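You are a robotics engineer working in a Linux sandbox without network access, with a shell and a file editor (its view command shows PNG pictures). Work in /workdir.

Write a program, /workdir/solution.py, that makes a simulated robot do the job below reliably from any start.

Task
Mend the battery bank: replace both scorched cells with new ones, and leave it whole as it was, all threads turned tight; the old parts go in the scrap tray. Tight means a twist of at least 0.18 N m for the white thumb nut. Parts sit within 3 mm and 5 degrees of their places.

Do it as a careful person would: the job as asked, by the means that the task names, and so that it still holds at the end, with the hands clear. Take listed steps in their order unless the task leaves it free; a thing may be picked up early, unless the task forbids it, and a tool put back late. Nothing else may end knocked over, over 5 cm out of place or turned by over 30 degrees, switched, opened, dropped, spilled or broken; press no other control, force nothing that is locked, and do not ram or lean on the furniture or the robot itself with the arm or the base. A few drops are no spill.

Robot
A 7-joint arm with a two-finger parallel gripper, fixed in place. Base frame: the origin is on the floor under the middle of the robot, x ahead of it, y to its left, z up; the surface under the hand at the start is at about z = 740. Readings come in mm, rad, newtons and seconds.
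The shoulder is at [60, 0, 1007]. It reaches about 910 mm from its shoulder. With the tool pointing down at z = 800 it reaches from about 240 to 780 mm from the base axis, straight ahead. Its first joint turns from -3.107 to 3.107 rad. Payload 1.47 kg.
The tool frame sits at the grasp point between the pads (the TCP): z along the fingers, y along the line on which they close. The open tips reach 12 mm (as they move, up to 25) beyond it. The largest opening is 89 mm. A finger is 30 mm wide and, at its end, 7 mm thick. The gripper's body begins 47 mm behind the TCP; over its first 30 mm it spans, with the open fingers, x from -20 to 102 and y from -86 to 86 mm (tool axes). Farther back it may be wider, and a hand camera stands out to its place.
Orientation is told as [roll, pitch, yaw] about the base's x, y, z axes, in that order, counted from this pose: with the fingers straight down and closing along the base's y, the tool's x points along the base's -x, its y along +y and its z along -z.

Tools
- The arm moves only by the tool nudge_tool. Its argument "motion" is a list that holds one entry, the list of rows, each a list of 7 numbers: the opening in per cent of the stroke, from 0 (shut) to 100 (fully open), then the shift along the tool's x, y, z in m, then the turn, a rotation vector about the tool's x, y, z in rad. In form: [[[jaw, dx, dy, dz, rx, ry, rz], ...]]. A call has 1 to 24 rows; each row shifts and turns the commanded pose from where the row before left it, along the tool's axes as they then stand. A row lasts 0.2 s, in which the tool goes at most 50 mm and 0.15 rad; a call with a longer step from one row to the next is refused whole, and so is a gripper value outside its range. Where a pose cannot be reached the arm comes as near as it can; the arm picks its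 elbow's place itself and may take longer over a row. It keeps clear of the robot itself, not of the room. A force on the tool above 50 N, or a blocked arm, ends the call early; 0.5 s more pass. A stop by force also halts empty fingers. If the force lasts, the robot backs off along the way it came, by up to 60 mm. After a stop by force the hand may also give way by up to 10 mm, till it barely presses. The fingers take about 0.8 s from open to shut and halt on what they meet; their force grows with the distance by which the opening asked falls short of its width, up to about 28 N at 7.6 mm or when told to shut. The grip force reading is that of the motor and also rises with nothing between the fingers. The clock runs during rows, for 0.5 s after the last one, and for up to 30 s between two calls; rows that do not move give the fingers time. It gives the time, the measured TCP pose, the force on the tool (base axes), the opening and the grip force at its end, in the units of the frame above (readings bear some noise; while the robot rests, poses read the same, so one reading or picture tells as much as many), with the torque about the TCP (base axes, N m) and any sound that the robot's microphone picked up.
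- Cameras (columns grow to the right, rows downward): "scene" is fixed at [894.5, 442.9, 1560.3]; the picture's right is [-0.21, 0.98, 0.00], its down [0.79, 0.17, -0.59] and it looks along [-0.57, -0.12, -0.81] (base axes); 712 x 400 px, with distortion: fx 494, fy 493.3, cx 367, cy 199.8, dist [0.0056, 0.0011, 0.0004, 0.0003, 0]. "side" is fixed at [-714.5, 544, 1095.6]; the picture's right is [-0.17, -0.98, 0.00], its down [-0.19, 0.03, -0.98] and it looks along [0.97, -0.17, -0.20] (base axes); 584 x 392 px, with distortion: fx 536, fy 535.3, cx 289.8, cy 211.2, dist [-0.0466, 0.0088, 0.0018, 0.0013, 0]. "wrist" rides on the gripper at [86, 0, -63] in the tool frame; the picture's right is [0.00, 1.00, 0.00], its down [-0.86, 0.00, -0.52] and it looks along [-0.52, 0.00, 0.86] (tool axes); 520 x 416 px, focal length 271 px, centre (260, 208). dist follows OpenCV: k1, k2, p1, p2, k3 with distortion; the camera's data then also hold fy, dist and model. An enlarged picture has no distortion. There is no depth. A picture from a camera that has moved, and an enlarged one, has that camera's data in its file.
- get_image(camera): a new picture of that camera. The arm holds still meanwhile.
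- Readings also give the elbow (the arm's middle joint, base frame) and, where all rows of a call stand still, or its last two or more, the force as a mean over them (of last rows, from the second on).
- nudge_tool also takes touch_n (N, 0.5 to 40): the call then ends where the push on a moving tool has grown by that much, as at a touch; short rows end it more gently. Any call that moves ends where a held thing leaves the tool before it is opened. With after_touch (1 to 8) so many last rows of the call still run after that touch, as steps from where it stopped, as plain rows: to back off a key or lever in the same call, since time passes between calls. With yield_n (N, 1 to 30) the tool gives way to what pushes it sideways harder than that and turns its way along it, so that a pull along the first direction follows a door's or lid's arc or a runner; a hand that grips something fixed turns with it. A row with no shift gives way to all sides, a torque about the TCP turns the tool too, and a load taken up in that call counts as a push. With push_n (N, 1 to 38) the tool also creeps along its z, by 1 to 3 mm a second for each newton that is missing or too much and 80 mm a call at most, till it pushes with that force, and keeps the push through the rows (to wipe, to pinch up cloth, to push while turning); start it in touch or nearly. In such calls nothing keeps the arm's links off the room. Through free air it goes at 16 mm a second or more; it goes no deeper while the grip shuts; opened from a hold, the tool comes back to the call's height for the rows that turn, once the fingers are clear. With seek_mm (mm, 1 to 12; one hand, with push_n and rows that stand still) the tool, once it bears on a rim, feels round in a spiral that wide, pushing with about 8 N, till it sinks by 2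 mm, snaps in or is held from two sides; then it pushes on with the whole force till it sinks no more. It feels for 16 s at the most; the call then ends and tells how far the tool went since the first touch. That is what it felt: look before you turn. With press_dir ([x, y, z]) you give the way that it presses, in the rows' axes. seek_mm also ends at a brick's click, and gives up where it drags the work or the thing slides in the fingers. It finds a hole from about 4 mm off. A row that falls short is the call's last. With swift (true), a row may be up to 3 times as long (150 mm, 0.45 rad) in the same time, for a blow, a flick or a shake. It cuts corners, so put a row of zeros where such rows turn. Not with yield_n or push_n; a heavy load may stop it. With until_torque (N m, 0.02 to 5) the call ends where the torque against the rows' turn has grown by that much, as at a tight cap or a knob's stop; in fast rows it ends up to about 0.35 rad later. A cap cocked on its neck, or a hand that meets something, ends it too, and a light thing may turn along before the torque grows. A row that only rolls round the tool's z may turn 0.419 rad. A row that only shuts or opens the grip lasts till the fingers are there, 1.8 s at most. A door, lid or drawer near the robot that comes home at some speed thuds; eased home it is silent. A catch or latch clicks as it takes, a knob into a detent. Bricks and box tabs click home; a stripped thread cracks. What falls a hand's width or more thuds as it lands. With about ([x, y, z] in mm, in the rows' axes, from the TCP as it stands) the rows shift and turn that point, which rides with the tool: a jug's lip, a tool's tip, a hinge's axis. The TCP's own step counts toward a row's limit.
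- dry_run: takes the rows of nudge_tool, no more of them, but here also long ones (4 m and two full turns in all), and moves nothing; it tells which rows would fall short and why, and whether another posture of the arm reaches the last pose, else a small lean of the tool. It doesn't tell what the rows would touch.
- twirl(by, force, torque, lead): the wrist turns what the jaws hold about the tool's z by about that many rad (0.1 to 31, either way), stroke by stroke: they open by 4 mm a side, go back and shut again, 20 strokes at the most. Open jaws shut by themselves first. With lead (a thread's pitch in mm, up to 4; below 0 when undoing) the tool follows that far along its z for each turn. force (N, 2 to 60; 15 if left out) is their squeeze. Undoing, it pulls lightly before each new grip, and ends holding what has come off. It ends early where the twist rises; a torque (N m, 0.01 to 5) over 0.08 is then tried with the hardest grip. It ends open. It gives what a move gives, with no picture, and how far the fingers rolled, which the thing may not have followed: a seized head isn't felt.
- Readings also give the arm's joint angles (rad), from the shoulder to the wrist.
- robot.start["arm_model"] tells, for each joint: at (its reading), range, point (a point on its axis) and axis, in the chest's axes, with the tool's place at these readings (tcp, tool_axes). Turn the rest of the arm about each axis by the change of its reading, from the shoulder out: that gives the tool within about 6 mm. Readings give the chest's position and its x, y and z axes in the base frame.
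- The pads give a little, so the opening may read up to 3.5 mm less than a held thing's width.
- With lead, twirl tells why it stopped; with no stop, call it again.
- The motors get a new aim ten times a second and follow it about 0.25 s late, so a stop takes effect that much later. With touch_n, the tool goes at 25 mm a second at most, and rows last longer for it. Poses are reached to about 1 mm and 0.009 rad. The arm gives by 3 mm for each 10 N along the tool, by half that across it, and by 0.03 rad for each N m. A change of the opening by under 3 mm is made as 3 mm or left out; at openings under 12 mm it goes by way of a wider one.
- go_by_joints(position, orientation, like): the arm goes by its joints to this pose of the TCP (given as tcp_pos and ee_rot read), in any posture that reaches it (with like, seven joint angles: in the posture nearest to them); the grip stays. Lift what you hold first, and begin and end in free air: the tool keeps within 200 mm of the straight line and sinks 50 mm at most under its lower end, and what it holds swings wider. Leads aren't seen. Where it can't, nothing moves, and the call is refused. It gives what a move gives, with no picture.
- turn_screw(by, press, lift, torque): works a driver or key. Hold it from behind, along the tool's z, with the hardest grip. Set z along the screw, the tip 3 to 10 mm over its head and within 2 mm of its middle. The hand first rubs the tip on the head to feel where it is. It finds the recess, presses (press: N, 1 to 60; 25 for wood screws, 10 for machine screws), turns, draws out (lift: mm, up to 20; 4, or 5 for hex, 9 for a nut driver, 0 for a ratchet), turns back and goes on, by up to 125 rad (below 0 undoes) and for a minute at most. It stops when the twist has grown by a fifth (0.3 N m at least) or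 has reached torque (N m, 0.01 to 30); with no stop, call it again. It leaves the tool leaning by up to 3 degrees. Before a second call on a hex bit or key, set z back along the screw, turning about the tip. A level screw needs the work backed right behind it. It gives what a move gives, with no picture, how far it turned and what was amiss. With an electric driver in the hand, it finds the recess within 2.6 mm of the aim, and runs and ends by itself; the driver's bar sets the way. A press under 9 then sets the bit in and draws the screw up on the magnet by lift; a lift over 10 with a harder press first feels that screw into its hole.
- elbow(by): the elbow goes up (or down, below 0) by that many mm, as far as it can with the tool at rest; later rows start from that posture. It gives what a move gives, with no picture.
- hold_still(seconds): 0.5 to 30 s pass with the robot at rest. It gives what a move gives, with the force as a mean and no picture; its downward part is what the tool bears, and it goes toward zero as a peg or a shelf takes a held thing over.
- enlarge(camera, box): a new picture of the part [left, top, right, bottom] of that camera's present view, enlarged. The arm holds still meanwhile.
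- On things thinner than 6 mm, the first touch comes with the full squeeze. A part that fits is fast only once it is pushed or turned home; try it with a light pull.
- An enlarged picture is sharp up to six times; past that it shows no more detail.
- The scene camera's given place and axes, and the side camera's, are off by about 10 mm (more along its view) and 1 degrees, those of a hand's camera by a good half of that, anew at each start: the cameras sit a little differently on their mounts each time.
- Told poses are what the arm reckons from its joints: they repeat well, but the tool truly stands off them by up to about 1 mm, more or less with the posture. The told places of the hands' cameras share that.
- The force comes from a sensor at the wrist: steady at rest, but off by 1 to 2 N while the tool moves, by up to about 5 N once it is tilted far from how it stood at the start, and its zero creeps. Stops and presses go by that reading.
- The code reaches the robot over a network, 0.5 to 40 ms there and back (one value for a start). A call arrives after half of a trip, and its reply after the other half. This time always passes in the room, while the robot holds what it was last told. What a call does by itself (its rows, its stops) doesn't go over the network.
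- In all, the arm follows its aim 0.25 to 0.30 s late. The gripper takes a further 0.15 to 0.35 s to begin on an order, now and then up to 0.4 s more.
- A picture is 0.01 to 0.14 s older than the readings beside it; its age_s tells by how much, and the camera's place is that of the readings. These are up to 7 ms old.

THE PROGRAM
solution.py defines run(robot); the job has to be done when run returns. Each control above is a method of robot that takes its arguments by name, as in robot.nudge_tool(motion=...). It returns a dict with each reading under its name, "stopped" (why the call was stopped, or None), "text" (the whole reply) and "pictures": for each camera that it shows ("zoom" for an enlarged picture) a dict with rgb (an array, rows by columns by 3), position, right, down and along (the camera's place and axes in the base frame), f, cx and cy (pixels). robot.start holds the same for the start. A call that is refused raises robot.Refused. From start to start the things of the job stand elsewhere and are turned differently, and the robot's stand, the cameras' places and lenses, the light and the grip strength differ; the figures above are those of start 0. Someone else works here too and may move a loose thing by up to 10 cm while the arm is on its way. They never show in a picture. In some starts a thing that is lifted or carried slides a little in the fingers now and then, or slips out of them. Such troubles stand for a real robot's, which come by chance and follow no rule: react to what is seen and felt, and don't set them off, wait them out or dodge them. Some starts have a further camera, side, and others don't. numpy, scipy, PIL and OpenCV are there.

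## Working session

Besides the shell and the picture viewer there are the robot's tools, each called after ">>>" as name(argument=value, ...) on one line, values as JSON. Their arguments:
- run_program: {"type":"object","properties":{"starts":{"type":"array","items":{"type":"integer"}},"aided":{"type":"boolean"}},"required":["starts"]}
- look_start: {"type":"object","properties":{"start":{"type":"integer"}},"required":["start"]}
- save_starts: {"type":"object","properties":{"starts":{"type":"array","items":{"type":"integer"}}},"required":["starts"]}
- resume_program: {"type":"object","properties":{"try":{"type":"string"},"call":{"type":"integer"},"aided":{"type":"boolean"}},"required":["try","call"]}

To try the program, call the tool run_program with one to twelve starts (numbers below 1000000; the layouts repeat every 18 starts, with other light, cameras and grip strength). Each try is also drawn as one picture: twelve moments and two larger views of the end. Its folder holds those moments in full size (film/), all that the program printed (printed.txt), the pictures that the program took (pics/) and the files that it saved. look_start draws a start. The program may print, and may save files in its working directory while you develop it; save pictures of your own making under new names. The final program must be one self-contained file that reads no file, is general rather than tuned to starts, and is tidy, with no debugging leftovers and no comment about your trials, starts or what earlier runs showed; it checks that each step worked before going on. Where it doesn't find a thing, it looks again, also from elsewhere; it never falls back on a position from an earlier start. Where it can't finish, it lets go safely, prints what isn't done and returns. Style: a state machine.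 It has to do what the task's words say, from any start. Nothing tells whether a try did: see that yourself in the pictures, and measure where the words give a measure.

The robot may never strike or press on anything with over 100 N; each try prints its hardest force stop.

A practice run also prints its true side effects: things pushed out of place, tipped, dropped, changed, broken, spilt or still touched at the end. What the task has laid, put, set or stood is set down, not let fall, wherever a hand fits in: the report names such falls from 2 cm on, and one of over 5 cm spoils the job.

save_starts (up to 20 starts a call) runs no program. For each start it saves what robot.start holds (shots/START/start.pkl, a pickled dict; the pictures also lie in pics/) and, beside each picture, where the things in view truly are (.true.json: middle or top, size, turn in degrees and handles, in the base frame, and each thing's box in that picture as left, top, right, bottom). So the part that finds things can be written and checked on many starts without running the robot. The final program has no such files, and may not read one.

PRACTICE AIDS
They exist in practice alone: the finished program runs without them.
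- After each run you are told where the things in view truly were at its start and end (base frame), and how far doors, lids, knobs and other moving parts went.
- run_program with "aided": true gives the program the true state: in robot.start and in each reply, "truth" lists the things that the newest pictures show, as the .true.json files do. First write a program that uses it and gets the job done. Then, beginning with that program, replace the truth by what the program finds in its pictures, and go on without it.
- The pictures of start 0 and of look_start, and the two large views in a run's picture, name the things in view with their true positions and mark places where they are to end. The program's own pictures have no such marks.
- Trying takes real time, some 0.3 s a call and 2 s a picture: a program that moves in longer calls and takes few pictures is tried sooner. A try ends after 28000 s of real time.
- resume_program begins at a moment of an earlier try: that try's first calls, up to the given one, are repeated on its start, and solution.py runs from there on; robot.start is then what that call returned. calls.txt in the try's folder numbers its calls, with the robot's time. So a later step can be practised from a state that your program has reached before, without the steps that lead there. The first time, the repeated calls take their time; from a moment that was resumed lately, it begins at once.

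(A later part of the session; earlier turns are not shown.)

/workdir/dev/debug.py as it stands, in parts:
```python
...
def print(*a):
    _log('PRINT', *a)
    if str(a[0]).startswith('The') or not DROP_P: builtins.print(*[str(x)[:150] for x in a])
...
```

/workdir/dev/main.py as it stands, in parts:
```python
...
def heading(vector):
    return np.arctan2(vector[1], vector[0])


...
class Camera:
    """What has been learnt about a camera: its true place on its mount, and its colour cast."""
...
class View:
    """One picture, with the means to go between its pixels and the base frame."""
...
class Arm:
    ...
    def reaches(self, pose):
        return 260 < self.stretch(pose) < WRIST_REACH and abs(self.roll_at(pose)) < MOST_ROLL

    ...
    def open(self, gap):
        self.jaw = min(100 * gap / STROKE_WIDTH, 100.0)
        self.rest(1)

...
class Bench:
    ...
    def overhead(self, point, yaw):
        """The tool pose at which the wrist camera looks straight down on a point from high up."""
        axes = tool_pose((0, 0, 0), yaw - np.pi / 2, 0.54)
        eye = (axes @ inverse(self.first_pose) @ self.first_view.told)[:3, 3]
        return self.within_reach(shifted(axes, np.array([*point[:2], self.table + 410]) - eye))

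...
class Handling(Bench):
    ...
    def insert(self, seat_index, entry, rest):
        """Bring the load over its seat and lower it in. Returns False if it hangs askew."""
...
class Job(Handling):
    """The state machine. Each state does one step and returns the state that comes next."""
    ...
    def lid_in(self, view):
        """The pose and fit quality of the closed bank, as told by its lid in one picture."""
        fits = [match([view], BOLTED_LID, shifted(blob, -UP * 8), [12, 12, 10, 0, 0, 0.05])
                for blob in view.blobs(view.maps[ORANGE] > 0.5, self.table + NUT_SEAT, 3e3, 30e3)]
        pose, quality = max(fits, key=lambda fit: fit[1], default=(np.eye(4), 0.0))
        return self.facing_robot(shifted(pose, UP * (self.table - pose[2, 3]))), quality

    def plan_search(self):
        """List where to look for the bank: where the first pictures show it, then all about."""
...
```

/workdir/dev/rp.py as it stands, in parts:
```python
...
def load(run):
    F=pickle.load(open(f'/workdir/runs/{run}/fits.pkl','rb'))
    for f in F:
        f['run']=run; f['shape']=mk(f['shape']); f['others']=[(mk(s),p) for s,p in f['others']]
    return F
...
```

>>> run_program(starts=[100,101,102,103,104,105,106,107,108,109])

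```text
start 100: the program ran to its end; ended at 770 s after 543 calls; force stops 0; side effects: none; picture: runs/031_start100/film.png
truly, at the start (base frame, mm): blue cell middle [342.0, 505.0, 798.0], turned -45.0 degrees; blue cell middle [550.0, 448.0, 772.0], turned -78.0 degrees; blue cell middle [379.0, 468.0, 798.0], turned -45.0 degrees; blue cell middle [397.0, 450.0, 798.0], turned -45.0 degrees; blue cell middle [460.0, 297.0, 772.0], turned -63.0 degrees; blue cell middle [434.0, 413.0, 798.0], turned -45.0 degrees; orange contact lid middle [388.0, 459.0, 844.0], turned -45.0 degrees; white thumb nut middle [319.0, 528.0, 846.0], turned -45.0 degrees; white thumb nut middle [457.0, 390.0, 846.0], turned -45.0 degrees; scorched cell middle [361.0, 486.0, 798.0], turned -45.0 degrees; scorched cell middle [416.0, 431.0, 798.0], turned -45.0 degrees; scrap tray top [233.0, 614.0, 744.0], turned -45.0 degrees; battery bank case middle [388.0, 459.0, 795.0], turned -45.0 degrees; cell holder middle [544.0, 303.0, 750.0], turned -45.0 degrees; leaflet middle [558.0, 649.0, 873.0], turned -49.0 degrees; scrap tray middle [233.0, 614.0, 755.0], turned -45.0 degrees
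truly, at the end (base frame, mm): blue cell middle [341.0, 504.0, 798.0], turned -45.0 degrees; blue cell middle [360.0, 485.0, 798.0], turned -78.0 degrees; blue cell middle [378.0, 467.0, 798.0], turned -45.0 degrees; blue cell middle [396.0, 449.0, 798.0], turned -45.0 degrees; blue cell middle [415.0, 430.0, 798.0], turned -61.0 degrees; blue cell middle [433.0, 412.0, 798.0], turned -45.0 degrees; orange contact lid middle [387.0, 458.0, 844.0], turned -45.0 degrees; white thumb nut middle [318.0, 527.0, 846.0], turned -87.0 degrees; white thumb nut middle [457.0, 389.0, 846.0], turned -72.0 degrees; scorched cell middle [244.0, 575.0, 776.0], turned -45.0 degrees; scorched cell middle [227.0, 591.0, 776.0], turned -45.0 degrees; scrap tray top [233.0, 614.0, 744.0], turned -45.0 degrees; cell holder middle [544.0, 303.0, 750.0], turned -45.0 degrees; battery bank case middle [387.0, 458.0, 795.0], turned -45.0 degrees; leaflet middle [558.0, 649.0, 873.0], turned -49.0 degrees
The battery bank is mended.

start 101: the program ran to its end; ended at 813 s after 581 calls; force stops 0; side effects: none; picture: runs/031_start101/film.png
truly, at the start (base frame, mm): blue cell middle [448.0, 399.0, 798.0], turned -45.0 degrees; blue cell middle [513.0, 94.0, 772.0], turned 117.0 degrees; blue cell middle [485.0, 362.0, 798.0], turned -45.0 degrees; blue cell middle [503.0, 344.0, 798.0], turned -45.0 degrees; blue cell middle [660.0, 299.0, 772.0], turned -59.0 degrees; blue cell middle [540.0, 307.0, 798.0], turned -45.0 degrees; orange contact lid middle [494.0, 353.0, 844.0], turned -45.0 degrees; white thumb nut middle [425.0, 422.0, 846.0], turned -45.0 degrees; white thumb nut middle [564.0, 284.0, 846.0], turned -45.0 degrees; scorched cell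 middle [467.0, 380.0, 798.0], turned -45.0 degrees; scorched cell middle [522.0, 325.0, 798.0], turned -45.0 degrees; scrap tray top [339.0, 508.0, 744.0], turned -45.0 degrees; battery bank case middle [494.0, 353.0, 795.0], turned -45.0 degrees; cell holder middle [650.0, 197.0, 750.0], turned -45.0 degrees
truly, at the end (base frame, mm): blue cell middle [446.0, 397.0, 798.0], turned -44.0 degrees; blue cell middle [520.0, 325.0, 798.0], turned 123.0 degrees; blue cell middle [483.0, 361.0, 798.0], turned -44.0 degrees; blue cell middle [502.0, 342.0, 798.0], turned -44.0 degrees; blue cell middle [465.0, 379.0, 798.0], turned -59.0 degrees; blue cell middle [539.0, 306.0, 798.0], turned -44.0 degrees; orange contact lid middle [492.0, 352.0, 844.0], turned -44.0 degrees; white thumb nut middle [422.0, 420.0, 846.0], turned -74.0 degrees; white thumb nut middle [563.0, 283.0, 846.0], turned -58.0 degrees; scorched cell middle [350.0, 469.0, 776.0], turned -45.0 degrees; scorched cell middle [333.0, 486.0, 776.0], turned -53.0 degrees; scrap tray top [339.0, 508.0, 744.0], turned -45.0 degrees; cell holder middle [650.0, 197.0, 750.0], turned -45.0 degrees; battery bank case middle [492.0, 352.0, 795.0], turned -44.0 degrees
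fit_nut: the thumb nut is not where it was
The battery bank is mended.

start 102: the program ran to its end; ended at 805 s after 579 calls; force stops 0; side effects: none; picture: runs/031_start102/film.png
truly, at the start (base frame, mm): blue cell middle [413.0, 434.0, 798.0], turned -45.0 degrees; blue cell middle [416.0, 205.0, 772.0], turned 98.0 degrees; blue cell middle [450.0, 397.0, 798.0], turned -45.0 degrees; blue cell middle [468.0, 379.0, 798.0], turned -45.0 degrees; blue cell middle [506.0, 448.0, 772.0], turned 142.0 degrees; blue cell middle [505.0, 342.0, 798.0], turned -45.0 degrees; orange contact lid middle [459.0, 388.0, 844.0], turned -45.0 degrees; white thumb nut middle [390.0, 457.0, 846.0], turned -45.0 degrees; white thumb nut middle [528.0, 319.0, 846.0], turned -45.0 degrees; scorched cell middle [431.0, 416.0, 798.0], turned -45.0 degrees; scorched cell middle [486.0, 361.0, 798.0], turned -45.0 degrees; scrap tray top [303.0, 544.0, 744.0], turned -45.0 degrees; battery bank case middle [459.0, 388.0, 795.0], turned -45.0 degrees; cell holder middle [614.0, 233.0, 750.0], turned -45.0 degrees
truly, at the end (base frame, mm): blue cell middle [411.0, 433.0, 798.0], turned -45.0 degrees; blue cell middle [485.0, 359.0, 798.0], turned 98.0 degrees; blue cell middle [448.0, 396.0, 798.0], turned -45.0 degrees; blue cell middle [466.0, 377.0, 798.0], turned -45.0 degrees; blue cell middle [429.0, 414.0, 798.0], turned 142.0 degrees; blue cell middle [503.0, 340.0, 798.0], turned -45.0 degrees; orange contact lid middle [457.0, 387.0, 844.0], turned -45.0 degrees; white thumb nut middle [388.0, 456.0, 846.0], turned -86.0 degrees; white thumb nut middle [526.0, 317.0, 846.0], turned -63.0 degrees; scorched cell middle [313.0, 504.0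, 776.0], turned -45.0 degrees; scorched cell middle [298.0, 521.0, 776.0], turned -45.0 degrees; scrap tray top [303.0, 544.0, 744.0], turned -45.0 degrees; cell holder middle [614.0, 233.0, 750.0], turned -45.0 degrees; battery bank case middle [457.0, 387.0, 795.0], turned -45.0 degrees; leaflet middle [628.0, 587.0, 873.0], turned -53.0 degrees
The battery bank is mended.

start 103: the program ran to its end; ended at 732 s after 539 calls; force stops 0; side effects: none; picture: runs/031_start103/film.png
truly, at the start (base frame, mm): blue cell middle [342.0, 505.0, 798.0], turned -45.0 degrees; blue cell middle [597.0, 332.0, 772.0], turned -36.0 degrees; blue cell middle [379.0, 468.0, 798.0], turned -45.0 degrees; blue cell middle [397.0, 450.0, 798.0], turned -45.0 degrees; blue cell middle [357.0, 351.0, 772.0], turned -94.0 degrees; blue cell middle [434.0, 413.0, 798.0], turned -45.0 degrees; orange contact lid middle [388.0, 459.0, 844.0], turned -45.0 degrees; white thumb nut middle [319.0, 528.0, 846.0], turned -45.0 degrees; white thumb nut middle [458.0, 390.0, 846.0], turned -45.0 degrees; scorched cell middle [361.0, 486.0, 798.0], turned -45.0 degrees; scorched cell middle [416.0, 431.0, 798.0], turned -45.0 degrees; scrap tray top [233.0, 614.0, 744.0], turned -45.0 degrees; cell holder middle [544.0, 303.0, 750.0], turned -45.0 degrees
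truly, at the end (base frame, mm): blue cell middle [341.0, 503.0, 798.0], turned -45.0 degrees; blue cell middle [360.0, 485.0, 798.0], turned -36.0 degrees; blue cell middle [378.0, 466.0, 798.0], turned -45.0 degrees; blue cell middle [396.0, 448.0, 798.0], turned -45.0 degrees; blue cell middle [414.0, 429.0, 798.0], turned -94.0 degrees; blue cell middle [433.0, 411.0, 798.0], turned -45.0 degrees; orange contact lid middle [387.0, 456.0, 844.0], turned -45.0 degrees; white thumb nut middle [318.0, 527.0, 846.0], turned -91.0 degrees; white thumb nut middle [456.0, 387.0, 846.0], turned -130.0 degrees; scorched cell middle [244.0, 575.0, 776.0], turned -45.0 degrees; scorched cell middle [227.0, 590.0, 776.0], turned -45.0 degrees; scrap tray top [233.0, 614.0, 744.0], turned -45.0 degrees; battery bank case middle [387.0, 457.0, 795.0], turned -45.0 degrees; cell holder middle [544.0, 303.0, 750.0], turned -45.0 degrees; scrap tray middle [233.0, 614.0, 755.0], turned -45.0 degrees
The battery bank is mended.

start 104: the program ran to its end; ended at 838 s after 578 calls; force stops 0; side effects: none; picture: runs/031_start104/film.png
truly, at the start (base frame, mm): blue cell middle [413.0, 576.0, 798.0], turned -45.0 degrees; blue cell middle [610.0, 465.0, 772.0], turned 135.0 degrees; blue cell middle [450.0, 539.0, 798.0], turned -45.0 degrees; blue cell middle [468.0, 520.0, 798.0], turned -45.0 degrees; blue cell middle [682.0, 327.0, 772.0], turned 85.0 degrees; blue cell middle [505.0, 484.0, 798.0], turned -45.0 degrees; orange contact lid middle [459.0, 530.0, 844.0], turned -45.0 degrees; white thumb nut middle [390.0, 599.0, 846.0], turned -45.0 degrees; white thumb nut middle [528.0, 460.0, 846.0], turned -45.0 degrees; scorched cell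 middle [431.0, 557.0, 798.0], turned -45.0 degrees; scorched cell middle [486.0, 502.0, 798.0], turned -45.0 degrees; scrap tray top [303.0, 685.0, 744.0], turned -45.0 degrees; battery bank case middle [459.0, 530.0, 795.0], turned -45.0 degrees
truly, at the end (base frame, mm): blue cell middle [410.0, 572.0, 798.0], turned -44.0 degrees; blue cell middle [429.0, 554.0, 798.0], turned 90.0 degrees; blue cell middle [447.0, 536.0, 798.0], turned -44.0 degrees; blue cell middle [466.0, 518.0, 798.0], turned -44.0 degrees; blue cell middle [485.0, 500.0, 798.0], turned 27.0 degrees; blue cell middle [503.0, 482.0, 798.0], turned -44.0 degrees; orange contact lid middle [456.0, 527.0, 844.0], turned -44.0 degrees; white thumb nut middle [386.0, 595.0, 846.0], turned -90.0 degrees; white thumb nut middle [527.0, 459.0, 846.0], turned -73.0 degrees; scorched cell middle [298.0, 662.0, 776.0], turned -45.0 degrees; scorched cell middle [313.0, 646.0, 776.0], turned -45.0 degrees; scrap tray top [303.0, 685.0, 744.0], turned -45.0 degrees; cell holder middle [614.0, 374.0, 750.0], turned -45.0 degrees; battery bank case middle [457.0, 527.0, 795.0], turned -44.0 degrees; leaflet middle [676.0, 633.0, 873.0], turned -58.0 degrees
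The battery bank is mended.

start 105: the program ran to its end; ended at 771 s after 540 calls; force stops 0; side effects: none; picture: runs/031_start105/film.png
truly, at the start (base frame, mm): blue cell middle [307.0, 540.0, 798.0], turned -45.0 degrees; blue cell middle [233.0, 408.0, 772.0], turned -62.0 degrees; blue cell middle [344.0, 503.0, 798.0], turned -45.0 degrees; blue cell middle [362.0, 485.0, 798.0], turned -45.0 degrees; blue cell middle [553.0, 469.0, 772.0], turned 64.0 degrees; blue cell middle [399.0, 448.0, 798.0], turned -45.0 degrees; orange contact lid middle [353.0, 494.0, 844.0], turned -45.0 degrees; white thumb nut middle [284.0, 564.0, 846.0], turned -45.0 degrees; white thumb nut middle [422.0, 425.0, 846.0], turned -45.0 degrees; scorched cell middle [325.0, 522.0, 798.0], turned -45.0 degrees; scorched cell middle [380.0, 467.0, 798.0], turned -45.0 degrees; scrap tray top [197.0, 650.0, 744.0], turned -45.0 degrees; battery bank case middle [353.0, 494.0, 795.0], turned -45.0 degrees; cell holder middle [508.0, 339.0, 750.0], turned -45.0 degrees; scrap tray middle [197.0, 650.0, 755.0], turned -45.0 degrees
truly, at the end (base frame, mm): blue cell middle [306.0, 539.0, 798.0], turned -45.0 degrees; blue cell middle [324.0, 521.0, 798.0], turned -62.0 degrees; blue cell middle [343.0, 502.0, 798.0], turned -45.0 degrees; blue cell middle [361.0, 484.0, 798.0], turned -45.0 degrees; blue cell middle [379.0, 466.0, 798.0], turned 64.0 degrees; blue cell middle [398.0, 447.0, 798.0], turned -45.0 degrees; orange contact lid middle [351.0, 494.0, 844.0], turned -45.0 degrees; white thumb nut middle [283.0, 563.0, 846.0], turned -97.0 degrees; white thumb nut middle [421.0, 424.0, 846.0], turned -76.0 degrees; scorched cell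 middle [208.0, 610.0, 776.0], turned -45.0 degrees; scorched cell middle [191.0, 627.0, 776.0], turned -45.0 degrees; scrap tray top [197.0, 650.0, 744.0], turned -45.0 degrees; cell holder middle [508.0, 339.0, 750.0], turned -45.0 degrees; battery bank case middle [352.0, 493.0, 795.0], turned -45.0 degrees
The battery bank is mended.

start 106: the program ran to its end; ended at 809 s after 577 calls; force stops 0; side effects: none; picture: runs/031_start106/film.png
truly, at the start (base frame, mm): blue cell middle [378.0, 470.0, 798.0], turned -45.0 degrees; blue cell middle [278.0, 344.0, 772.0], turned -86.0 degrees; blue cell middle [414.0, 433.0, 798.0], turned -45.0 degrees; blue cell middle [433.0, 414.0, 798.0], turned -45.0 degrees; blue cell middle [609.0, 129.0, 772.0], turned 130.0 degrees; blue cell middle [470.0, 378.0, 798.0], turned -45.0 degrees; orange contact lid middle [424.0, 424.0, 844.0], turned -45.0 degrees; white thumb nut middle [354.0, 493.0, 846.0], turned -45.0 degrees; white thumb nut middle [493.0, 354.0, 846.0], turned -45.0 degrees; scorched cell middle [396.0, 451.0, 798.0], turned -45.0 degrees; scorched cell middle [451.0, 396.0, 798.0], turned -45.0 degrees; scrap tray top [268.0, 579.0, 744.0], turned -45.0 degrees; battery bank case middle [424.0, 424.0, 795.0], turned -45.0 degrees; scrap tray middle [268.0, 579.0, 755.0], turned -45.0 degrees; white patch lead middle [47.0, 631.0, 742.0]; leaflet middle [580.0, 573.0, 873.0], turned -41.0 degrees
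truly, at the end (base frame, mm): blue cell middle [376.0, 467.0, 798.0], turned -45.0 degrees; blue cell middle [394.0, 449.0, 798.0], turned -86.0 degrees; blue cell middle [413.0, 431.0, 798.0], turned -45.0 degrees; blue cell middle [431.0, 412.0, 798.0], turned -45.0 degrees; blue cell middle [449.0, 394.0, 798.0], turned 125.0 degrees; blue cell middle [468.0, 375.0, 798.0], turned -45.0 degrees; orange contact lid middle [422.0, 421.0, 844.0], turned -45.0 degrees; white thumb nut middle [353.0, 491.0, 846.0], turned -88.0 degrees; white thumb nut middle [491.0, 352.0, 846.0], turned -74.0 degrees; scorched cell middle [280.0, 539.0, 776.0], turned -51.0 degrees; scorched cell middle [263.0, 556.0, 776.0], turned -52.0 degrees; scrap tray top [268.0, 579.0, 744.0], turned -45.0 degrees; cell holder middle [579.0, 268.0, 750.0], turned -45.0 degrees; battery bank case middle [422.0, 421.0, 795.0], turned -45.0 degrees; leaflet middle [580.0, 573.0, 873.0], turned -41.0 degrees
The battery bank is mended.

start 107: the program ran to its end; ended at 805 s after 575 calls; force stops 0; side effects: none; picture: runs/031_start107/film.png
truly, at the start (base frame, mm): blue cell middle [699.0, 115.0, 798.0], turned -90.0 degrees; blue cell middle [632.0, -196.0, 772.0], turned 148.0 degrees; blue cell middle [699.0, 63.0, 798.0], turned -90.0 degrees; blue cell middle [699.0, 37.0, 798.0], turned -90.0 degrees; blue cell middle [874.0, 94.0, 772.0], turned 99.0 degrees; blue cell middle [699.0, -15.0, 798.0], turned -90.0 degrees; orange contact lid middle [699.0, 50.0, 844.0], turned -90.0 degrees; white thumb nut middle [699.0, 148.0, 846.0], turned -90.0 degrees; white thumb nut middle [699.0, -48.0, 846.0], turned -90.0 degrees; scorched cell middle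 [699.0, 89.0, 798.0], turned -90.0 degrees; scorched cell middle [699.0, 11.0, 798.0], turned -90.0 degrees; scrap tray top [699.0, 270.0, 744.0], turned -90.0 degrees; white patch lead middle [579.0, 463.0, 742.0]; white plug middle [558.0, 565.0, 746.0], turned -180.0 degrees
truly, at the end (base frame, mm): blue cell middle [697.0, 115.0, 798.0], turned -90.0 degrees; blue cell middle [696.0, 11.0, 798.0], turned 147.0 degrees; blue cell middle [697.0, 63.0, 798.0], turned -90.0 degrees; blue cell middle [697.0, 37.0, 798.0], turned -90.0 degrees; blue cell middle [697.0, 89.0, 798.0], turned 69.0 degrees; blue cell middle [696.0, -15.0, 798.0], turned -90.0 degrees; orange contact lid middle [697.0, 50.0, 844.0], turned -91.0 degrees; white thumb nut middle [698.0, 148.0, 846.0], turned -132.0 degrees; white thumb nut middle [696.0, -48.0, 846.0], turned -115.0 degrees; scorched cell middle [679.0, 235.0, 776.0], turned -90.0 degrees; scorched cell middle [679.0, 258.0, 776.0], turned -90.0 degrees; scrap tray top [699.0, 270.0, 744.0], turned -90.0 degrees; cell holder middle [699.0, -170.0, 750.0], turned -90.0 degrees; battery bank case middle [697.0, 50.0, 795.0], turned -90.0 degrees; leaflet middle [1020.0, 29.0, 873.0], turned -96.0 degrees
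fit_nut: the thumb nut is not where it was
The battery bank is mended.

start 108: the program ran to its end; ended at 788 s after 578 calls; force stops 1, the hardest at 58 N; side effects: none; picture: runs/031_start108/film.png
truly, at the start (base frame, mm): blue cell middle [378.0, 470.0, 798.0], turned -45.0 degrees; blue cell middle [566.0, 353.0, 772.0], turned 104.0 degrees; blue cell middle [414.0, 433.0, 798.0], turned -45.0 degrees; blue cell middle [433.0, 414.0, 798.0], turned -45.0 degrees; blue cell middle [622.0, 177.0, 772.0], turned 6.0 degrees; blue cell middle [470.0, 378.0, 798.0], turned -45.0 degrees; orange contact lid middle [424.0, 424.0, 844.0], turned -45.0 degrees; white thumb nut middle [354.0, 493.0, 846.0], turned -45.0 degrees; white thumb nut middle [493.0, 354.0, 846.0], turned -45.0 degrees; scorched cell middle [396.0, 451.0, 798.0], turned -45.0 degrees; scorched cell middle [451.0, 396.0, 798.0], turned -45.0 degrees; scrap tray top [268.0, 579.0, 744.0], turned -45.0 degrees
truly, at the end (base frame, mm): blue cell middle [377.0, 468.0, 798.0], turned -45.0 degrees; blue cell middle [395.0, 449.0, 798.0], turned 102.0 degrees; blue cell middle [413.0, 431.0, 798.0], turned -45.0 degrees; blue cell middle [431.0, 412.0, 798.0], turned -45.0 degrees; blue cell middle [450.0, 394.0, 798.0], turned 6.0 degrees; blue cell middle [468.0, 375.0, 798.0], turned -45.0 degrees; orange contact lid middle [422.0, 422.0, 844.0], turned -45.0 degrees; white thumb nut middle [353.0, 491.0, 846.0], turned -89.0 degrees; white thumb nut middle [491.0, 352.0, 846.0], turned -71.0 degrees; scorched cell middle [279.0, 539.0, 776.0], turned -45.0 degrees; scorched cell middle [262.0, 556.0, 776.0], turned -45.0 degrees; scrap tray top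 [268.0, 579.0, 744.0], turned -45.0 degrees; cell holder middle [579.0, 268.0, 750.0], turned -45.0 degrees; battery bank case middle [422.0, 422.0, 795.0], turned -45.0 degrees; leaflet middle [645.0, 570.0, 873.0], turned -55.0 degrees
locate: a move was stopped: stopped in row 7: the force on the tool passed its limit at 58 N (the readings are from after the stop); the commanded pose is now the measured one
The battery bank is mended.

start 109: the program ran to its end; ended at 760 s after 555 calls; force stops 0; side effects: none; picture: runs/031_start109/film.png
truly, at the start (base frame, mm): blue cell middle [448.0, 399.0, 798.0], turned -45.0 degrees; blue cell middle [619.0, 270.0, 772.0], turned 28.0 degrees; blue cell middle [485.0, 362.0, 798.0], turned -45.0 degrees; blue cell middle [503.0, 344.0, 798.0], turned -45.0 degrees; blue cell middle [524.0, 443.0, 772.0], turned -27.0 degrees; blue cell middle [540.0, 307.0, 798.0], turned -45.0 degrees; orange contact lid middle [494.0, 353.0, 844.0], turned -45.0 degrees; white thumb nut middle [425.0, 422.0, 846.0], turned -45.0 degrees; white thumb nut middle [564.0, 284.0, 846.0], turned -45.0 degrees; scorched cell middle [467.0, 380.0, 798.0], turned -45.0 degrees; scorched cell middle [522.0, 325.0, 798.0], turned -45.0 degrees; scrap tray top [339.0, 508.0, 744.0], turned -45.0 degrees; scrap tray middle [339.0, 508.0, 755.0], turned -45.0 degrees; battery bank case middle [494.0, 353.0, 795.0], turned -45.0 degrees; white patch lead middle [118.0, 560.0, 742.0]
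truly, at the end (base frame, mm): blue cell middle [447.0, 396.0, 798.0], turned -47.0 degrees; blue cell middle [518.0, 320.0, 798.0], turned 28.0 degrees; blue cell middle [482.0, 358.0, 798.0], turned -47.0 degrees; blue cell middle [500.0, 339.0, 798.0], turned -47.0 degrees; blue cell middle [464.0, 378.0, 798.0], turned -27.0 degrees; blue cell middle [536.0, 301.0, 798.0], turned -47.0 degrees; orange contact lid middle [491.0, 348.0, 844.0], turned -47.0 degrees; white thumb nut middle [424.0, 420.0, 846.0], turned -73.0 degrees; white thumb nut middle [558.0, 277.0, 846.0], turned -60.0 degrees; scorched cell middle [349.0, 469.0, 776.0], turned -46.0 degrees; scorched cell middle [333.0, 486.0, 776.0], turned -46.0 degrees; scrap tray top [339.0, 508.0, 744.0], turned -45.0 degrees; battery bank case middle [491.0, 349.0, 795.0], turned -47.0 degrees; cell holder middle [650.0, 197.0, 750.0], turned -45.0 degrees; scrap tray middle [339.0, 508.0, 755.0], turned -45.0 degrees
The battery bank is mended.
```

View /workdir/runs/031_start108/film.png

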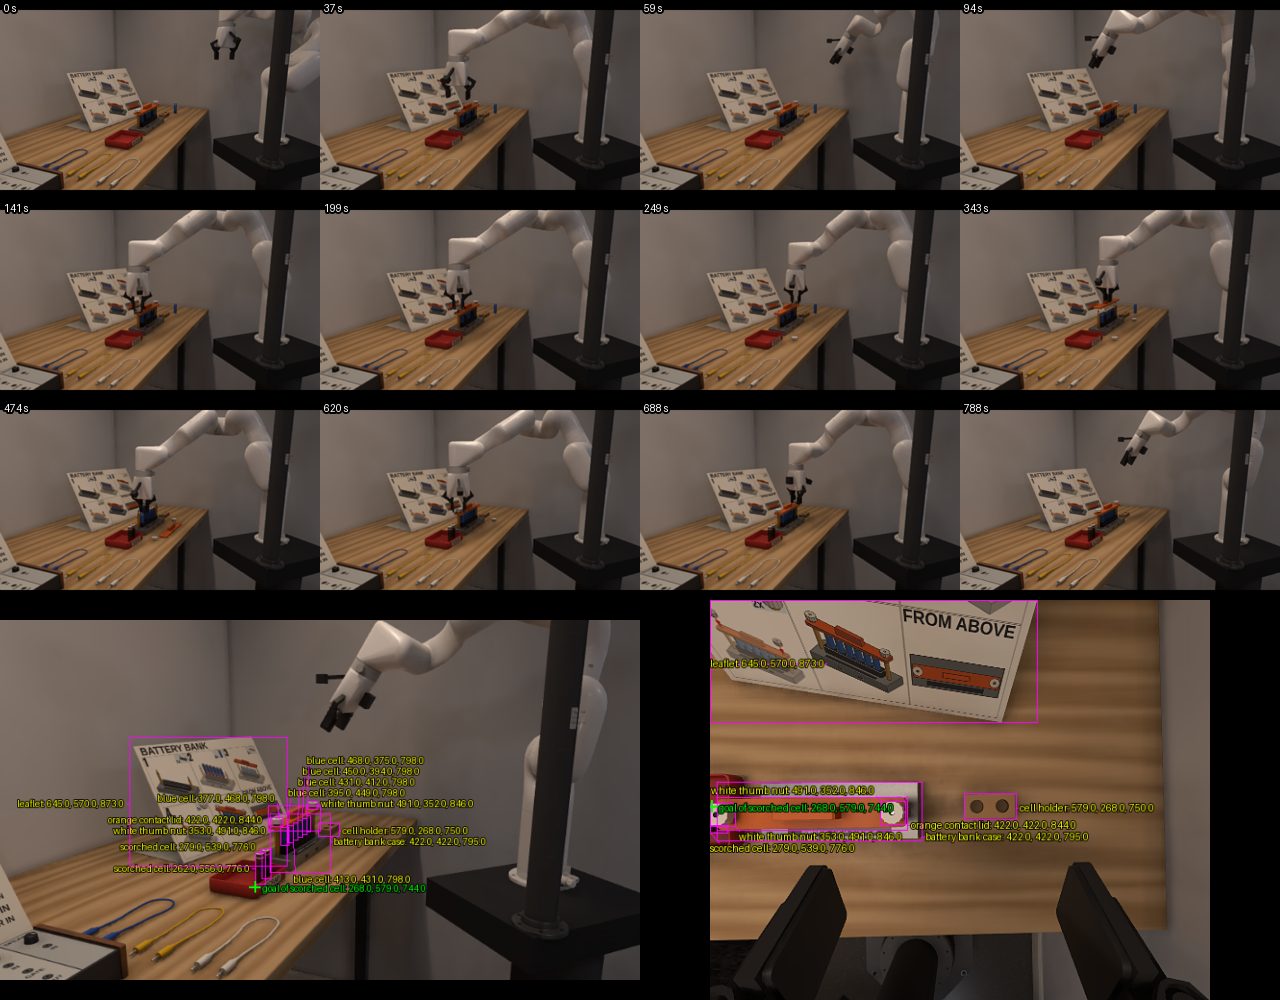

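```bash
cd /workdir/runs/031_start108; ls; ls pics | head -8; ls film; head -14 calls.txt | cut -c1-420
```

```text
calls.txt
film
film.png
pics
printed.txt
solution.py
000_scene.json
000_scene.png
000_side.json
000_side.png
000_wrist.json
000_wrist.png
004_wrist.json
004_wrist.png
00_0s.png
01_37s.png
02_59s.png
03_94s.png
04_141s.png
05_199s.png
06_249s.png
07_343s.png
08_474s.png
09_620s.png
10_688s.png
11_788s.png
1 5.6 s nudge_tool
2 7.4 s go_by_joints
3 7.4 s get_image
4 9.2 s nudge_tool
5 9.9 s nudge_tool
6 12.5 s nudge_tool
7 12.5 s get_image
8 14.8 s nudge_tool
9 15.8 s nudge_tool
10 17.0 s go_by_joints
11 17.0 s get_image
12 18.6 s nudge_tool
13 19.4 s nudge_tool
14 19.4 s enlarge
```

>>> save_starts(starts=[108])

```text
shots/108: start.pkl, pics/000_scene.true.json, pics/000_wrist.true.json, pics/000_side.true.json
```

```bash
cd /workdir/dev; python3 - <<'E'
import pickle,json,numpy as np,cv2
s=pickle.load(open('../shots/108/start.pkl','rb'))
print({k:s[k] for k in ('tcp_pos','ee_rot','joint angles','elbow','chest position')})
import glob
ims=[]
for f in sorted(glob.glob('../runs/031_start108/pics/*wrist.json'))[:4]:
    j=json.load(open(f)); print(f[-14:], np.round(j['position']), np.round(j['along'],2), np.round(j['right'],2))
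    ims.append(cv2.resize(cv2.imread(f[:-4]+'png'),(400,320)))
a=np.hstack(ims)
sc=cv2.imread('../runs/031_start108/pics/000_scene.png'); sd=cv2.imread('../runs/031_start108/pics/000_side.png')
b=np.hstack([cv2.resize(sc,(890,500)),cv2.resize(sd,(710,500))])
cv2.imwrite('/tmp/m.png',np.vstack([a,b]))
import importlib.util,sys
sys.path.insert(0,'.')
import main as M
class R: start=s; Refused=Exception
j=M.Job(R())
scene=M.View(s['pictures']['scene'],M.Camera())
for v in (scene,j.first_view):
    p,q=j.lid_in(v); print(np.round(p[:3,3]),np.degrees(M.heading(p[:3,0])),q)
j.plan_search()
for st in j.stations:
    o=j.overhead(st[:3,3],M.heading(st[:3,0])); print(np.round(st[:3,3]),np.round(o[:3,3]),j.arm.reaches(o))
E
```

```text
{'tcp_pos': [391.5, 11.0, 1080.6], 'ee_rot': [-0.002, 0.0, 0.004], 'joint angles': [1.44, -0.99, -0.812, 2.121, -0.668, 1.777, -2.388], 'elbow': [68.9, -227.9, 1198.1], 'chest position': [0.0, -0.1, 1007.1]}
000_wrist.json [ 305.   11. 1144.] [ 0.52 -0.   -0.86] [-0.  1. -0.]
004_wrist.json [ 620.   20. 1150.] [-0.   -0.01 -1.  ] [ 0.04 -1.    0.01]
009_wrist.json [ 557.  260. 1151.] [-0.01  0.   -1.  ] [ 0.47 -0.88 -0.01]
013_wrist.json [ 414.  431. 1150.] [-0. -0. -1.] [ 0.72 -0.7  -0.  ]
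[1541.  280.  740.] 7.922606450022548 0.4913188518195605
[  0.   0. 740.] 0.0 0.0
[ 620.   19. 1007.] [ 578.   18. 1051.] True
[ 572. -227. 1007.] [ 534. -210. 1051.] True
[ 556.  260. 1007.] [ 519.  241. 1051.] True
[ 740.   23. 1007.] [ 698.   22. 1051.] True
[ 682. -275. 1007.] [ 644. -258. 1051.] True
[ 662.  316. 1007.] [ 625.  297. 1051.] True
```

View /tmp/m.png

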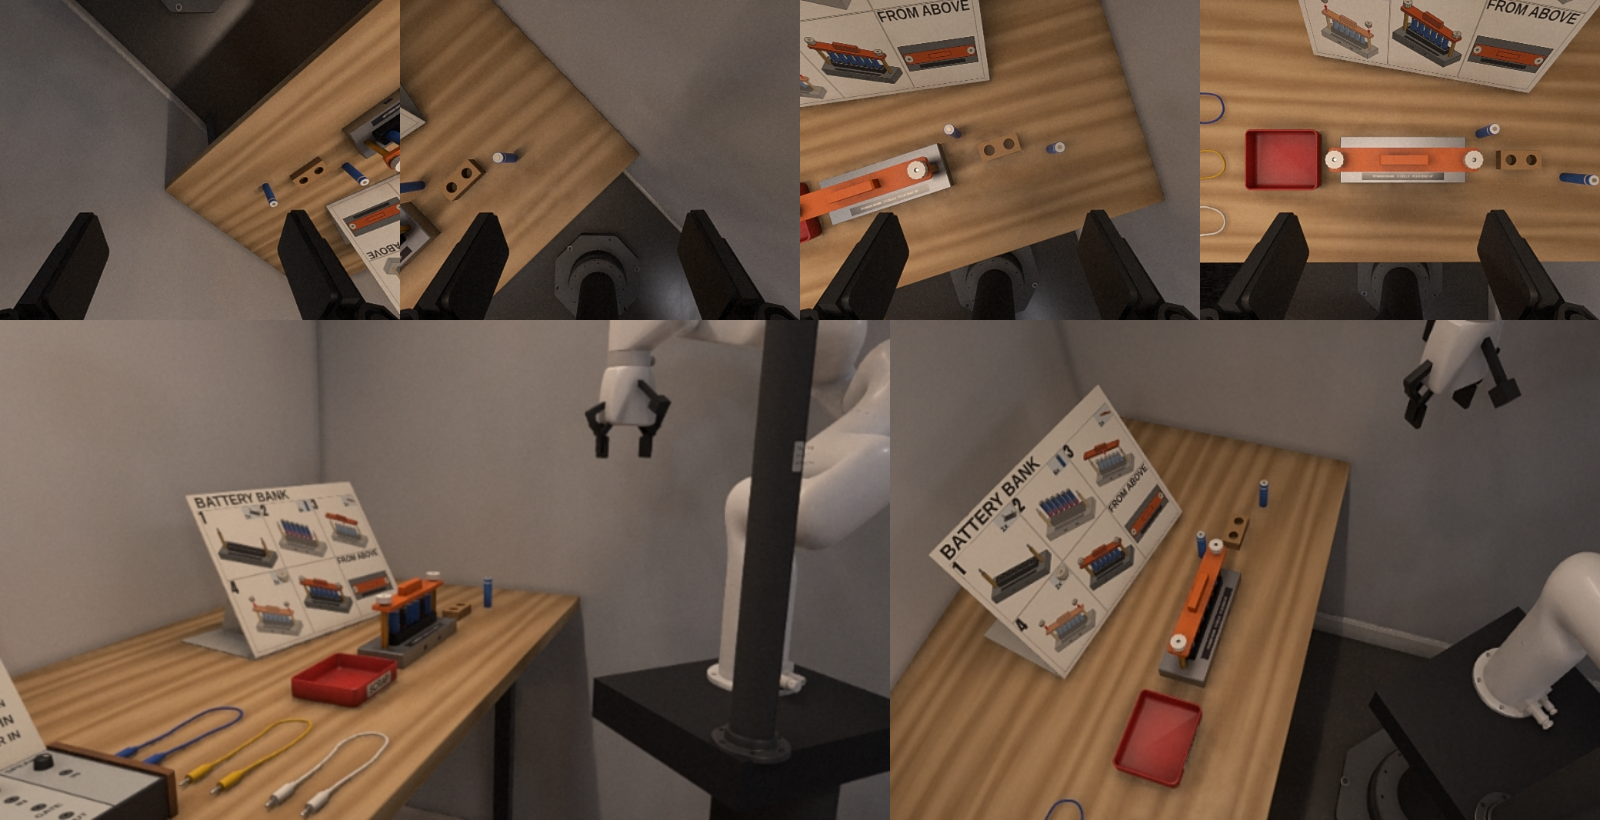

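>>> save_starts(starts=[110,111,112,113,114,115,116,117,118,119,120,121,122,123,124,125,126,127,128,129])

```text
shots/110: start.pkl, pics/000_scene.true.json, pics/000_wrist.true.json, pics/000_side.true.json
shots/111: start.pkl, pics/000_scene.true.json, pics/000_wrist.true.json, pics/000_side.true.json
shots/112: start.pkl, pics/000_scene.true.json, pics/000_wrist.true.json, pics/000_side.true.json
shots/113: start.pkl, pics/000_scene.true.json, pics/000_wrist.true.json, pics/000_side.true.json
shots/114: start.pkl, pics/000_scene.true.json, pics/000_wrist.true.json, pics/000_side.true.json
shots/115: start.pkl, pics/000_scene.true.json, pics/000_wrist.true.json, pics/000_side.true.json
shots/116: start.pkl, pics/000_scene.true.json, pics/000_wrist.true.json, pics/000_side.true.json
shots/117: start.pkl, pics/000_scene.true.json, pics/000_wrist.true.json, pics/000_side.true.json
shots/118: start.pkl, pics/000_scene.true.json, pics/000_wrist.true.json, pics/000_side.true.json
shots/119: start.pkl, pics/000_scene.true.json, pics/000_wrist.true.json, pics/000_side.true.json
shots/120: start.pkl, pics/000_scene.true.json, pics/000_wrist.true.json, pics/000_side.true.json
shots/121: start.pkl, pics/000_scene.true.json, pics/000_wrist.true.json, pics/000_side.true.json
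shots/122: start.pkl, pics/000_scene.true.json, pics/000_wrist.true.json, pics/000_side.true.json
shots/123: start.pkl, pics/000_scene.true.json, pics/000_wrist.true.json, pics/000_side.true.json
shots/124: start.pkl, pics/000_scene.true.json, pics/000_wrist.true.json, pics/000_side.true.json
shots/125: start.pkl, pics/000_scene.true.json, pics/000_wrist.true.json, pics/000_side.true.json
shots/126: start.pkl, pics/000_scene.true.json, pics/000_wrist.true.json, pics/000_side.true.json
shots/127: start.pkl, pics/000_scene.true.json, pics/000_wrist.true.json, pics/000_side.true.json
shots/128: start.pkl, pics/000_scene.true.json, pics/000_wrist.true.json, pics/000_side.true.json
shots/129: start.pkl, pics/000_scene.true.json, pics/000_wrist.true.json, pics/000_side.true.json
```

>>> save_starts(starts=[130,131,132,133,134,135,136,137,138,139,140,141,142,143,144,145,146,147,148,149])

```text
shots/130: start.pkl, pics/000_scene.true.json, pics/000_wrist.true.json, pics/000_side.true.json
shots/131: start.pkl, pics/000_scene.true.json, pics/000_wrist.true.json, pics/000_side.true.json
shots/132: start.pkl, pics/000_scene.true.json, pics/000_wrist.true.json, pics/000_side.true.json
shots/133: start.pkl, pics/000_scene.true.json, pics/000_wrist.true.json, pics/000_side.true.json
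shots/134: start.pkl, pics/000_scene.true.json, pics/000_wrist.true.json, pics/000_side.true.json
shots/135: start.pkl, pics/000_scene.true.json, pics/000_wrist.true.json, pics/000_side.true.json
shots/136: start.pkl, pics/000_scene.true.json, pics/000_wrist.true.json, pics/000_side.true.json
shots/137: start.pkl, pics/000_scene.true.json, pics/000_wrist.true.json, pics/000_side.true.json
shots/138: start.pkl, pics/000_scene.true.json, pics/000_wrist.true.json, pics/000_side.true.json
shots/139: start.pkl, pics/000_scene.true.json, pics/000_wrist.true.json, pics/000_side.true.json
shots/140: start.pkl, pics/000_scene.true.json, pics/000_wrist.true.json, pics/000_side.true.json
shots/141: start.pkl, pics/000_scene.true.json, pics/000_wrist.true.json, pics/000_side.true.json
shots/142: start.pkl, pics/000_scene.true.json, pics/000_wrist.true.json, pics/000_side.true.json
shots/143: start.pkl, pics/000_scene.true.json, pics/000_wrist.true.json, pics/000_side.true.json
shots/144: start.pkl, pics/000_scene.true.json, pics/000_wrist.true.json, pics/000_side.true.json
shots/145: start.pkl, pics/000_scene.true.json, pics/000_wrist.true.json, pics/000_side.true.json
shots/146: start.pkl, pics/000_scene.true.json, pics/000_wrist.true.json, pics/000_side.true.json
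shots/147: start.pkl, pics/000_scene.true.json, pics/000_wrist.true.json, pics/000_side.true.json
shots/148: start.pkl, pics/000_scene.true.json, pics/000_wrist.true.json, pics/000_side.true.json
shots/149: start.pkl, pics/000_scene.true.json, pics/000_wrist.true.json, pics/000_side.true.json
```

```bash
cd /workdir/dev; ls ../shots | tr '\n' ' '; ls ../runs/*/start.pkl | wc -l; python3 -c "
import pickle
L=pickle.load(open('layouts.pkl','rb')); print(type(L), len(L)); k=list(L)[0] if isinstance(L,dict) else 0; print(str(L[k])[:600])"
```

```text
0 1 10 108 11 110 111 112 113 114 115 116 117 118 119 12 120 121 122 123 124 125 126 127 128 129 13 130 131 132 133 134 135 136 137 138 139 14 140 141 142 143 144 145 146 147 148 149 15 16 17 2 3 4 5 6 7 8 9 73
<class 'dict'> 18
({'stopped': None, 'text': 'clock: 0.0\ntcp_pos: [154.9, 428.8, 1031.0]\nee_rot: [0.0, 0.0, -0.002]\nforce: [0.0, 0.0, 0.0]\nmoment: [0.0, 0.0, 0.0]\nfinger_gap: 88.7\ngrip_force: 0.0\njoint angles: [1.323, -0.133, 0.028, 2.002, 0.003, 1.272, -1.791]\nelbow: [62.0, 13.0, 1303.9]\nchest position: [-0.1, 0.0, 1006.8]\nchest axes: [[1.0, 0.0, 0.0], [0.0, 1.0, 0.0], [0.0, 0.0, 1.0]]', 'clock': 0.0, 'tcp_pos': [154.9, 428.8, 1031.0], 'ee_rot': [0.0, 0.0, -0.002], 'force': [0.0, 0.0, 0.0], 'moment': [0.0, 0.0, 0.0], 'finger_gap': 88.7, 'grip_force': 0.0, 'joint angles': [1.323, -0.133, 0.028, 2.002,
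```

```bash
cd /workdir/dev; cat lay.py | head -30; python3 - <<'E'
import pickle,numpy as np
L=pickle.load(open('layouts.pkl','rb'))
for k in sorted(L):
    v=L[k]; print(k, len(v), [type(x).__name__ for x in v][:4]) if k==0 else None
E
python3 - <<'E'
import pickle,glob,numpy as np,re
S={}
for f in glob.glob('/workdir/shots/*/start.pkl'): S[int(f.split('/')[-2])]=f
for n in sorted(S):
    if n<18 or 108<=n<128:
        s=pickle.load(open(S[n],'rb')); print(n%18, n, np.round(s['tcp_pos']), list(s['pictures']), np.round(s['pictures']['scene']['position']))
E
```

```text
exec(open('/workdir/dev/vt.py').read())
import os
def layout(i):
    T=truth(i); s=pickle.load(open(f'/workdir/shots/{i}/start.pkl','rb'))
    for r in sorted(glob.glob(f'/workdir/runs/*_start{i}/fits.pkl'))[-1:]:
        seen=set()
        for f in pickle.load(open(r,'rb')):
            if f['caller'] in('fits','calibrate') and f['n']<60:
                for t in f['truth']:
                    if not any(u['name']==t['name'] and 'centre' in u and np.linalg.norm(np.array(u['centre'])-t['centre'])<3 for u in T): T.append(t)
    sh=np.array(s['chest position'])+np.array(s['arm_model']['point'][1])@np.array(s['chest axes'])
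    b=[t for t in T if t['name'] in('battery bank case','orange contact lid')][0]
    B=level([*b['centre'][:2],740],np.radians(b['yaw']))
    if B[:3,1]@(B[:3,3]-sh)<0: B=B@level((0,0,0),np.pi)
    sp=[np.array(t['centre']) for t in T if t['name']=='blue cell' and t['centre'][2]<790]
    tr=[level([*t['centre'][:2],740],np.radians(t['yaw'])) for t in T if t['name']=='scrap tray' and 'centre' in t]
    return s,sh,B,sp,tr
if __name__=='__main__':
  out={}
  for i in range(18):
    s,sh,B,sp,tr=out[i]=layout(i)
    L=lambda p: np.round(place(inverse(B),p)).astype(int).tolist()
    print(i,'shoulder',L(sh),'spares',[(L(p)[:2],int(np.linalg.norm(p[:2]-sh[:2]))) for p in sp],'tray',[(L(t[:3,3])[:2],round(np.degrees(heading(t[:3,0])-heading(B[:3,0]))),int(np.linalg.norm(t[:2,3]-sh[:2]))) for t in tr])
  pickle.dump(out,open('layouts.pkl','wb'))
0 5 ['dict', 'ndarray', 'ndarray', 'list']
0 0 [ 155.  429. 1031.] ['scene', 'wrist', 'side'] [ 894.  443. 1560.]
1 1 [ 301.  310. 1033.] ['scene', 'wrist', 'side'] [-525.  544. 1446.]
2 2 [ 412.  319. 1046.] ['scene', 'wrist', 'side'] [-323.  552. 1373.]
3 3 [ 446.  121. 1027.] ['scene', 'wrist', 'side'] [  35.  714. 1556.]
4 4 [ 381.  114. 1100.] ['scene', 'wrist', 'side'] [-226.  408. 1417.]
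5 5 [  81.  452. 1075.] ['scene', 'wrist', 'side'] [-214.  741. 1449.]
6 6 [ 113.  360. 1075.] ['scene', 'wrist', 'side'] [-362.  466. 1188.]
7 7 [   4.  385. 1062.] ['scene', 'wrist', 'side'] [ 328.  932. 1457.]
8 8 [ 297.  326. 1079.] ['scene', 'wrist', 'side'] [ -66.  603. 1516.]
9 9 [ 382.  362. 1037.] ['scene', 'wrist', 'side'] [-478.  568. 1174.]
10 10 [ 410.   88. 1044.] ['scene', 'wrist', 'side'] [-374.  488. 1814.]
11 11 [ 410.  202. 1112.] ['scene', 'wrist', 'side'] [-437.  264. 1602.]
12 12 [ 345.  147. 1098.] ['scene', 'wrist', 'side'] [ 311. -278. 1213.]
13 13 [ 407.   79. 1089.] ['scene', 'wrist', 'side'] [-328.  629. 1402.]
14 14 [ 390.   30. 1049.] ['scene', 'wrist', 'side'] [-604.  741. 1548.]
15 15 [ 270.  354. 1080.] ['scene', 'wrist', 'side'] [-398.  676. 1766.]
16 16 [  21.  458. 1036.] ['scene', 'wrist', 'side'] [ -98.  480. 1623.]
17 17 [ 436. -123. 1107.] ['scene', 'wrist', 'side'] [ 288.  961. 1512.]
0 108 [ 392.   11. 1081.] ['scene', 'wrist', 'side'] [-666.  810. 1119.]
2 110 [ 453.  195. 1089.] ['scene', 'wrist', 'side'] [-237.  646. 1441.]
3 111 [ 439.  305. 1017.] ['scene', 'wrist', 'side'] [  12.  444. 1087.]
4 112 [ 349.  371. 1027.] ['scene', 'wrist', 'side'] [-147.  459. 1501.]
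5 113 [  -5.  383. 1017.] ['scene', 'wrist', 'side'] [-361.  558. 1904.]
6 114 [ 366.   19. 1104.] ['scene', 'wrist', 'side'] [-234.  611. 1397.]
7 115 [ 149.  488. 1054.] ['scene', 'wrist', 'side'] [-368.  461. 1337.]
8 116 [  28.  391. 1018.] ['scene', 'wrist', 'side'] [-157.  600. 1530.]
9 117 [ 467. -259. 1018.] ['scene', 'wrist', 'side'] [ -84.  380. 1359.]
10 118 [ 465.   59. 1070.] ['scene', 'wrist', 'side'] [-179.  410. 1539.]
11 119 [ 374.  113. 1076.] ['scene', 'wrist', 'side'] [ 521. -114. 1536.]
12 120 [ 237.  302. 1103.] ['scene', 'wrist', 'side'] [ 425.  -28. 1517.]
13 121 [  94.  495. 1024.] ['scene', 'wrist', 'side'] [ 422.  917. 1586.]
14 122 [   9.  410. 1022.] ['scene', 'wrist', 'side'] [-234.  752. 1371.]
15 123 [ 270.  403. 1018.] ['scene', 'wrist', 'side'] [-628.  461. 1524.]
16 124 [ 229.  294. 1115.] ['scene', 'wrist', 'side'] [-342.  502. 1857.]
17 125 [ 370.  323. 1105.] ['scene', 'wrist', 'side'] [ 292.  986. 1620.]
0 126 [ 216.  407. 1052.] ['scene', 'wrist', 'side'] [-330.  597. 1135.]
1 127 [ 189.  430. 1079.] ['scene', 'wrist', 'side'] [ 557.  -95. 1495.]
```

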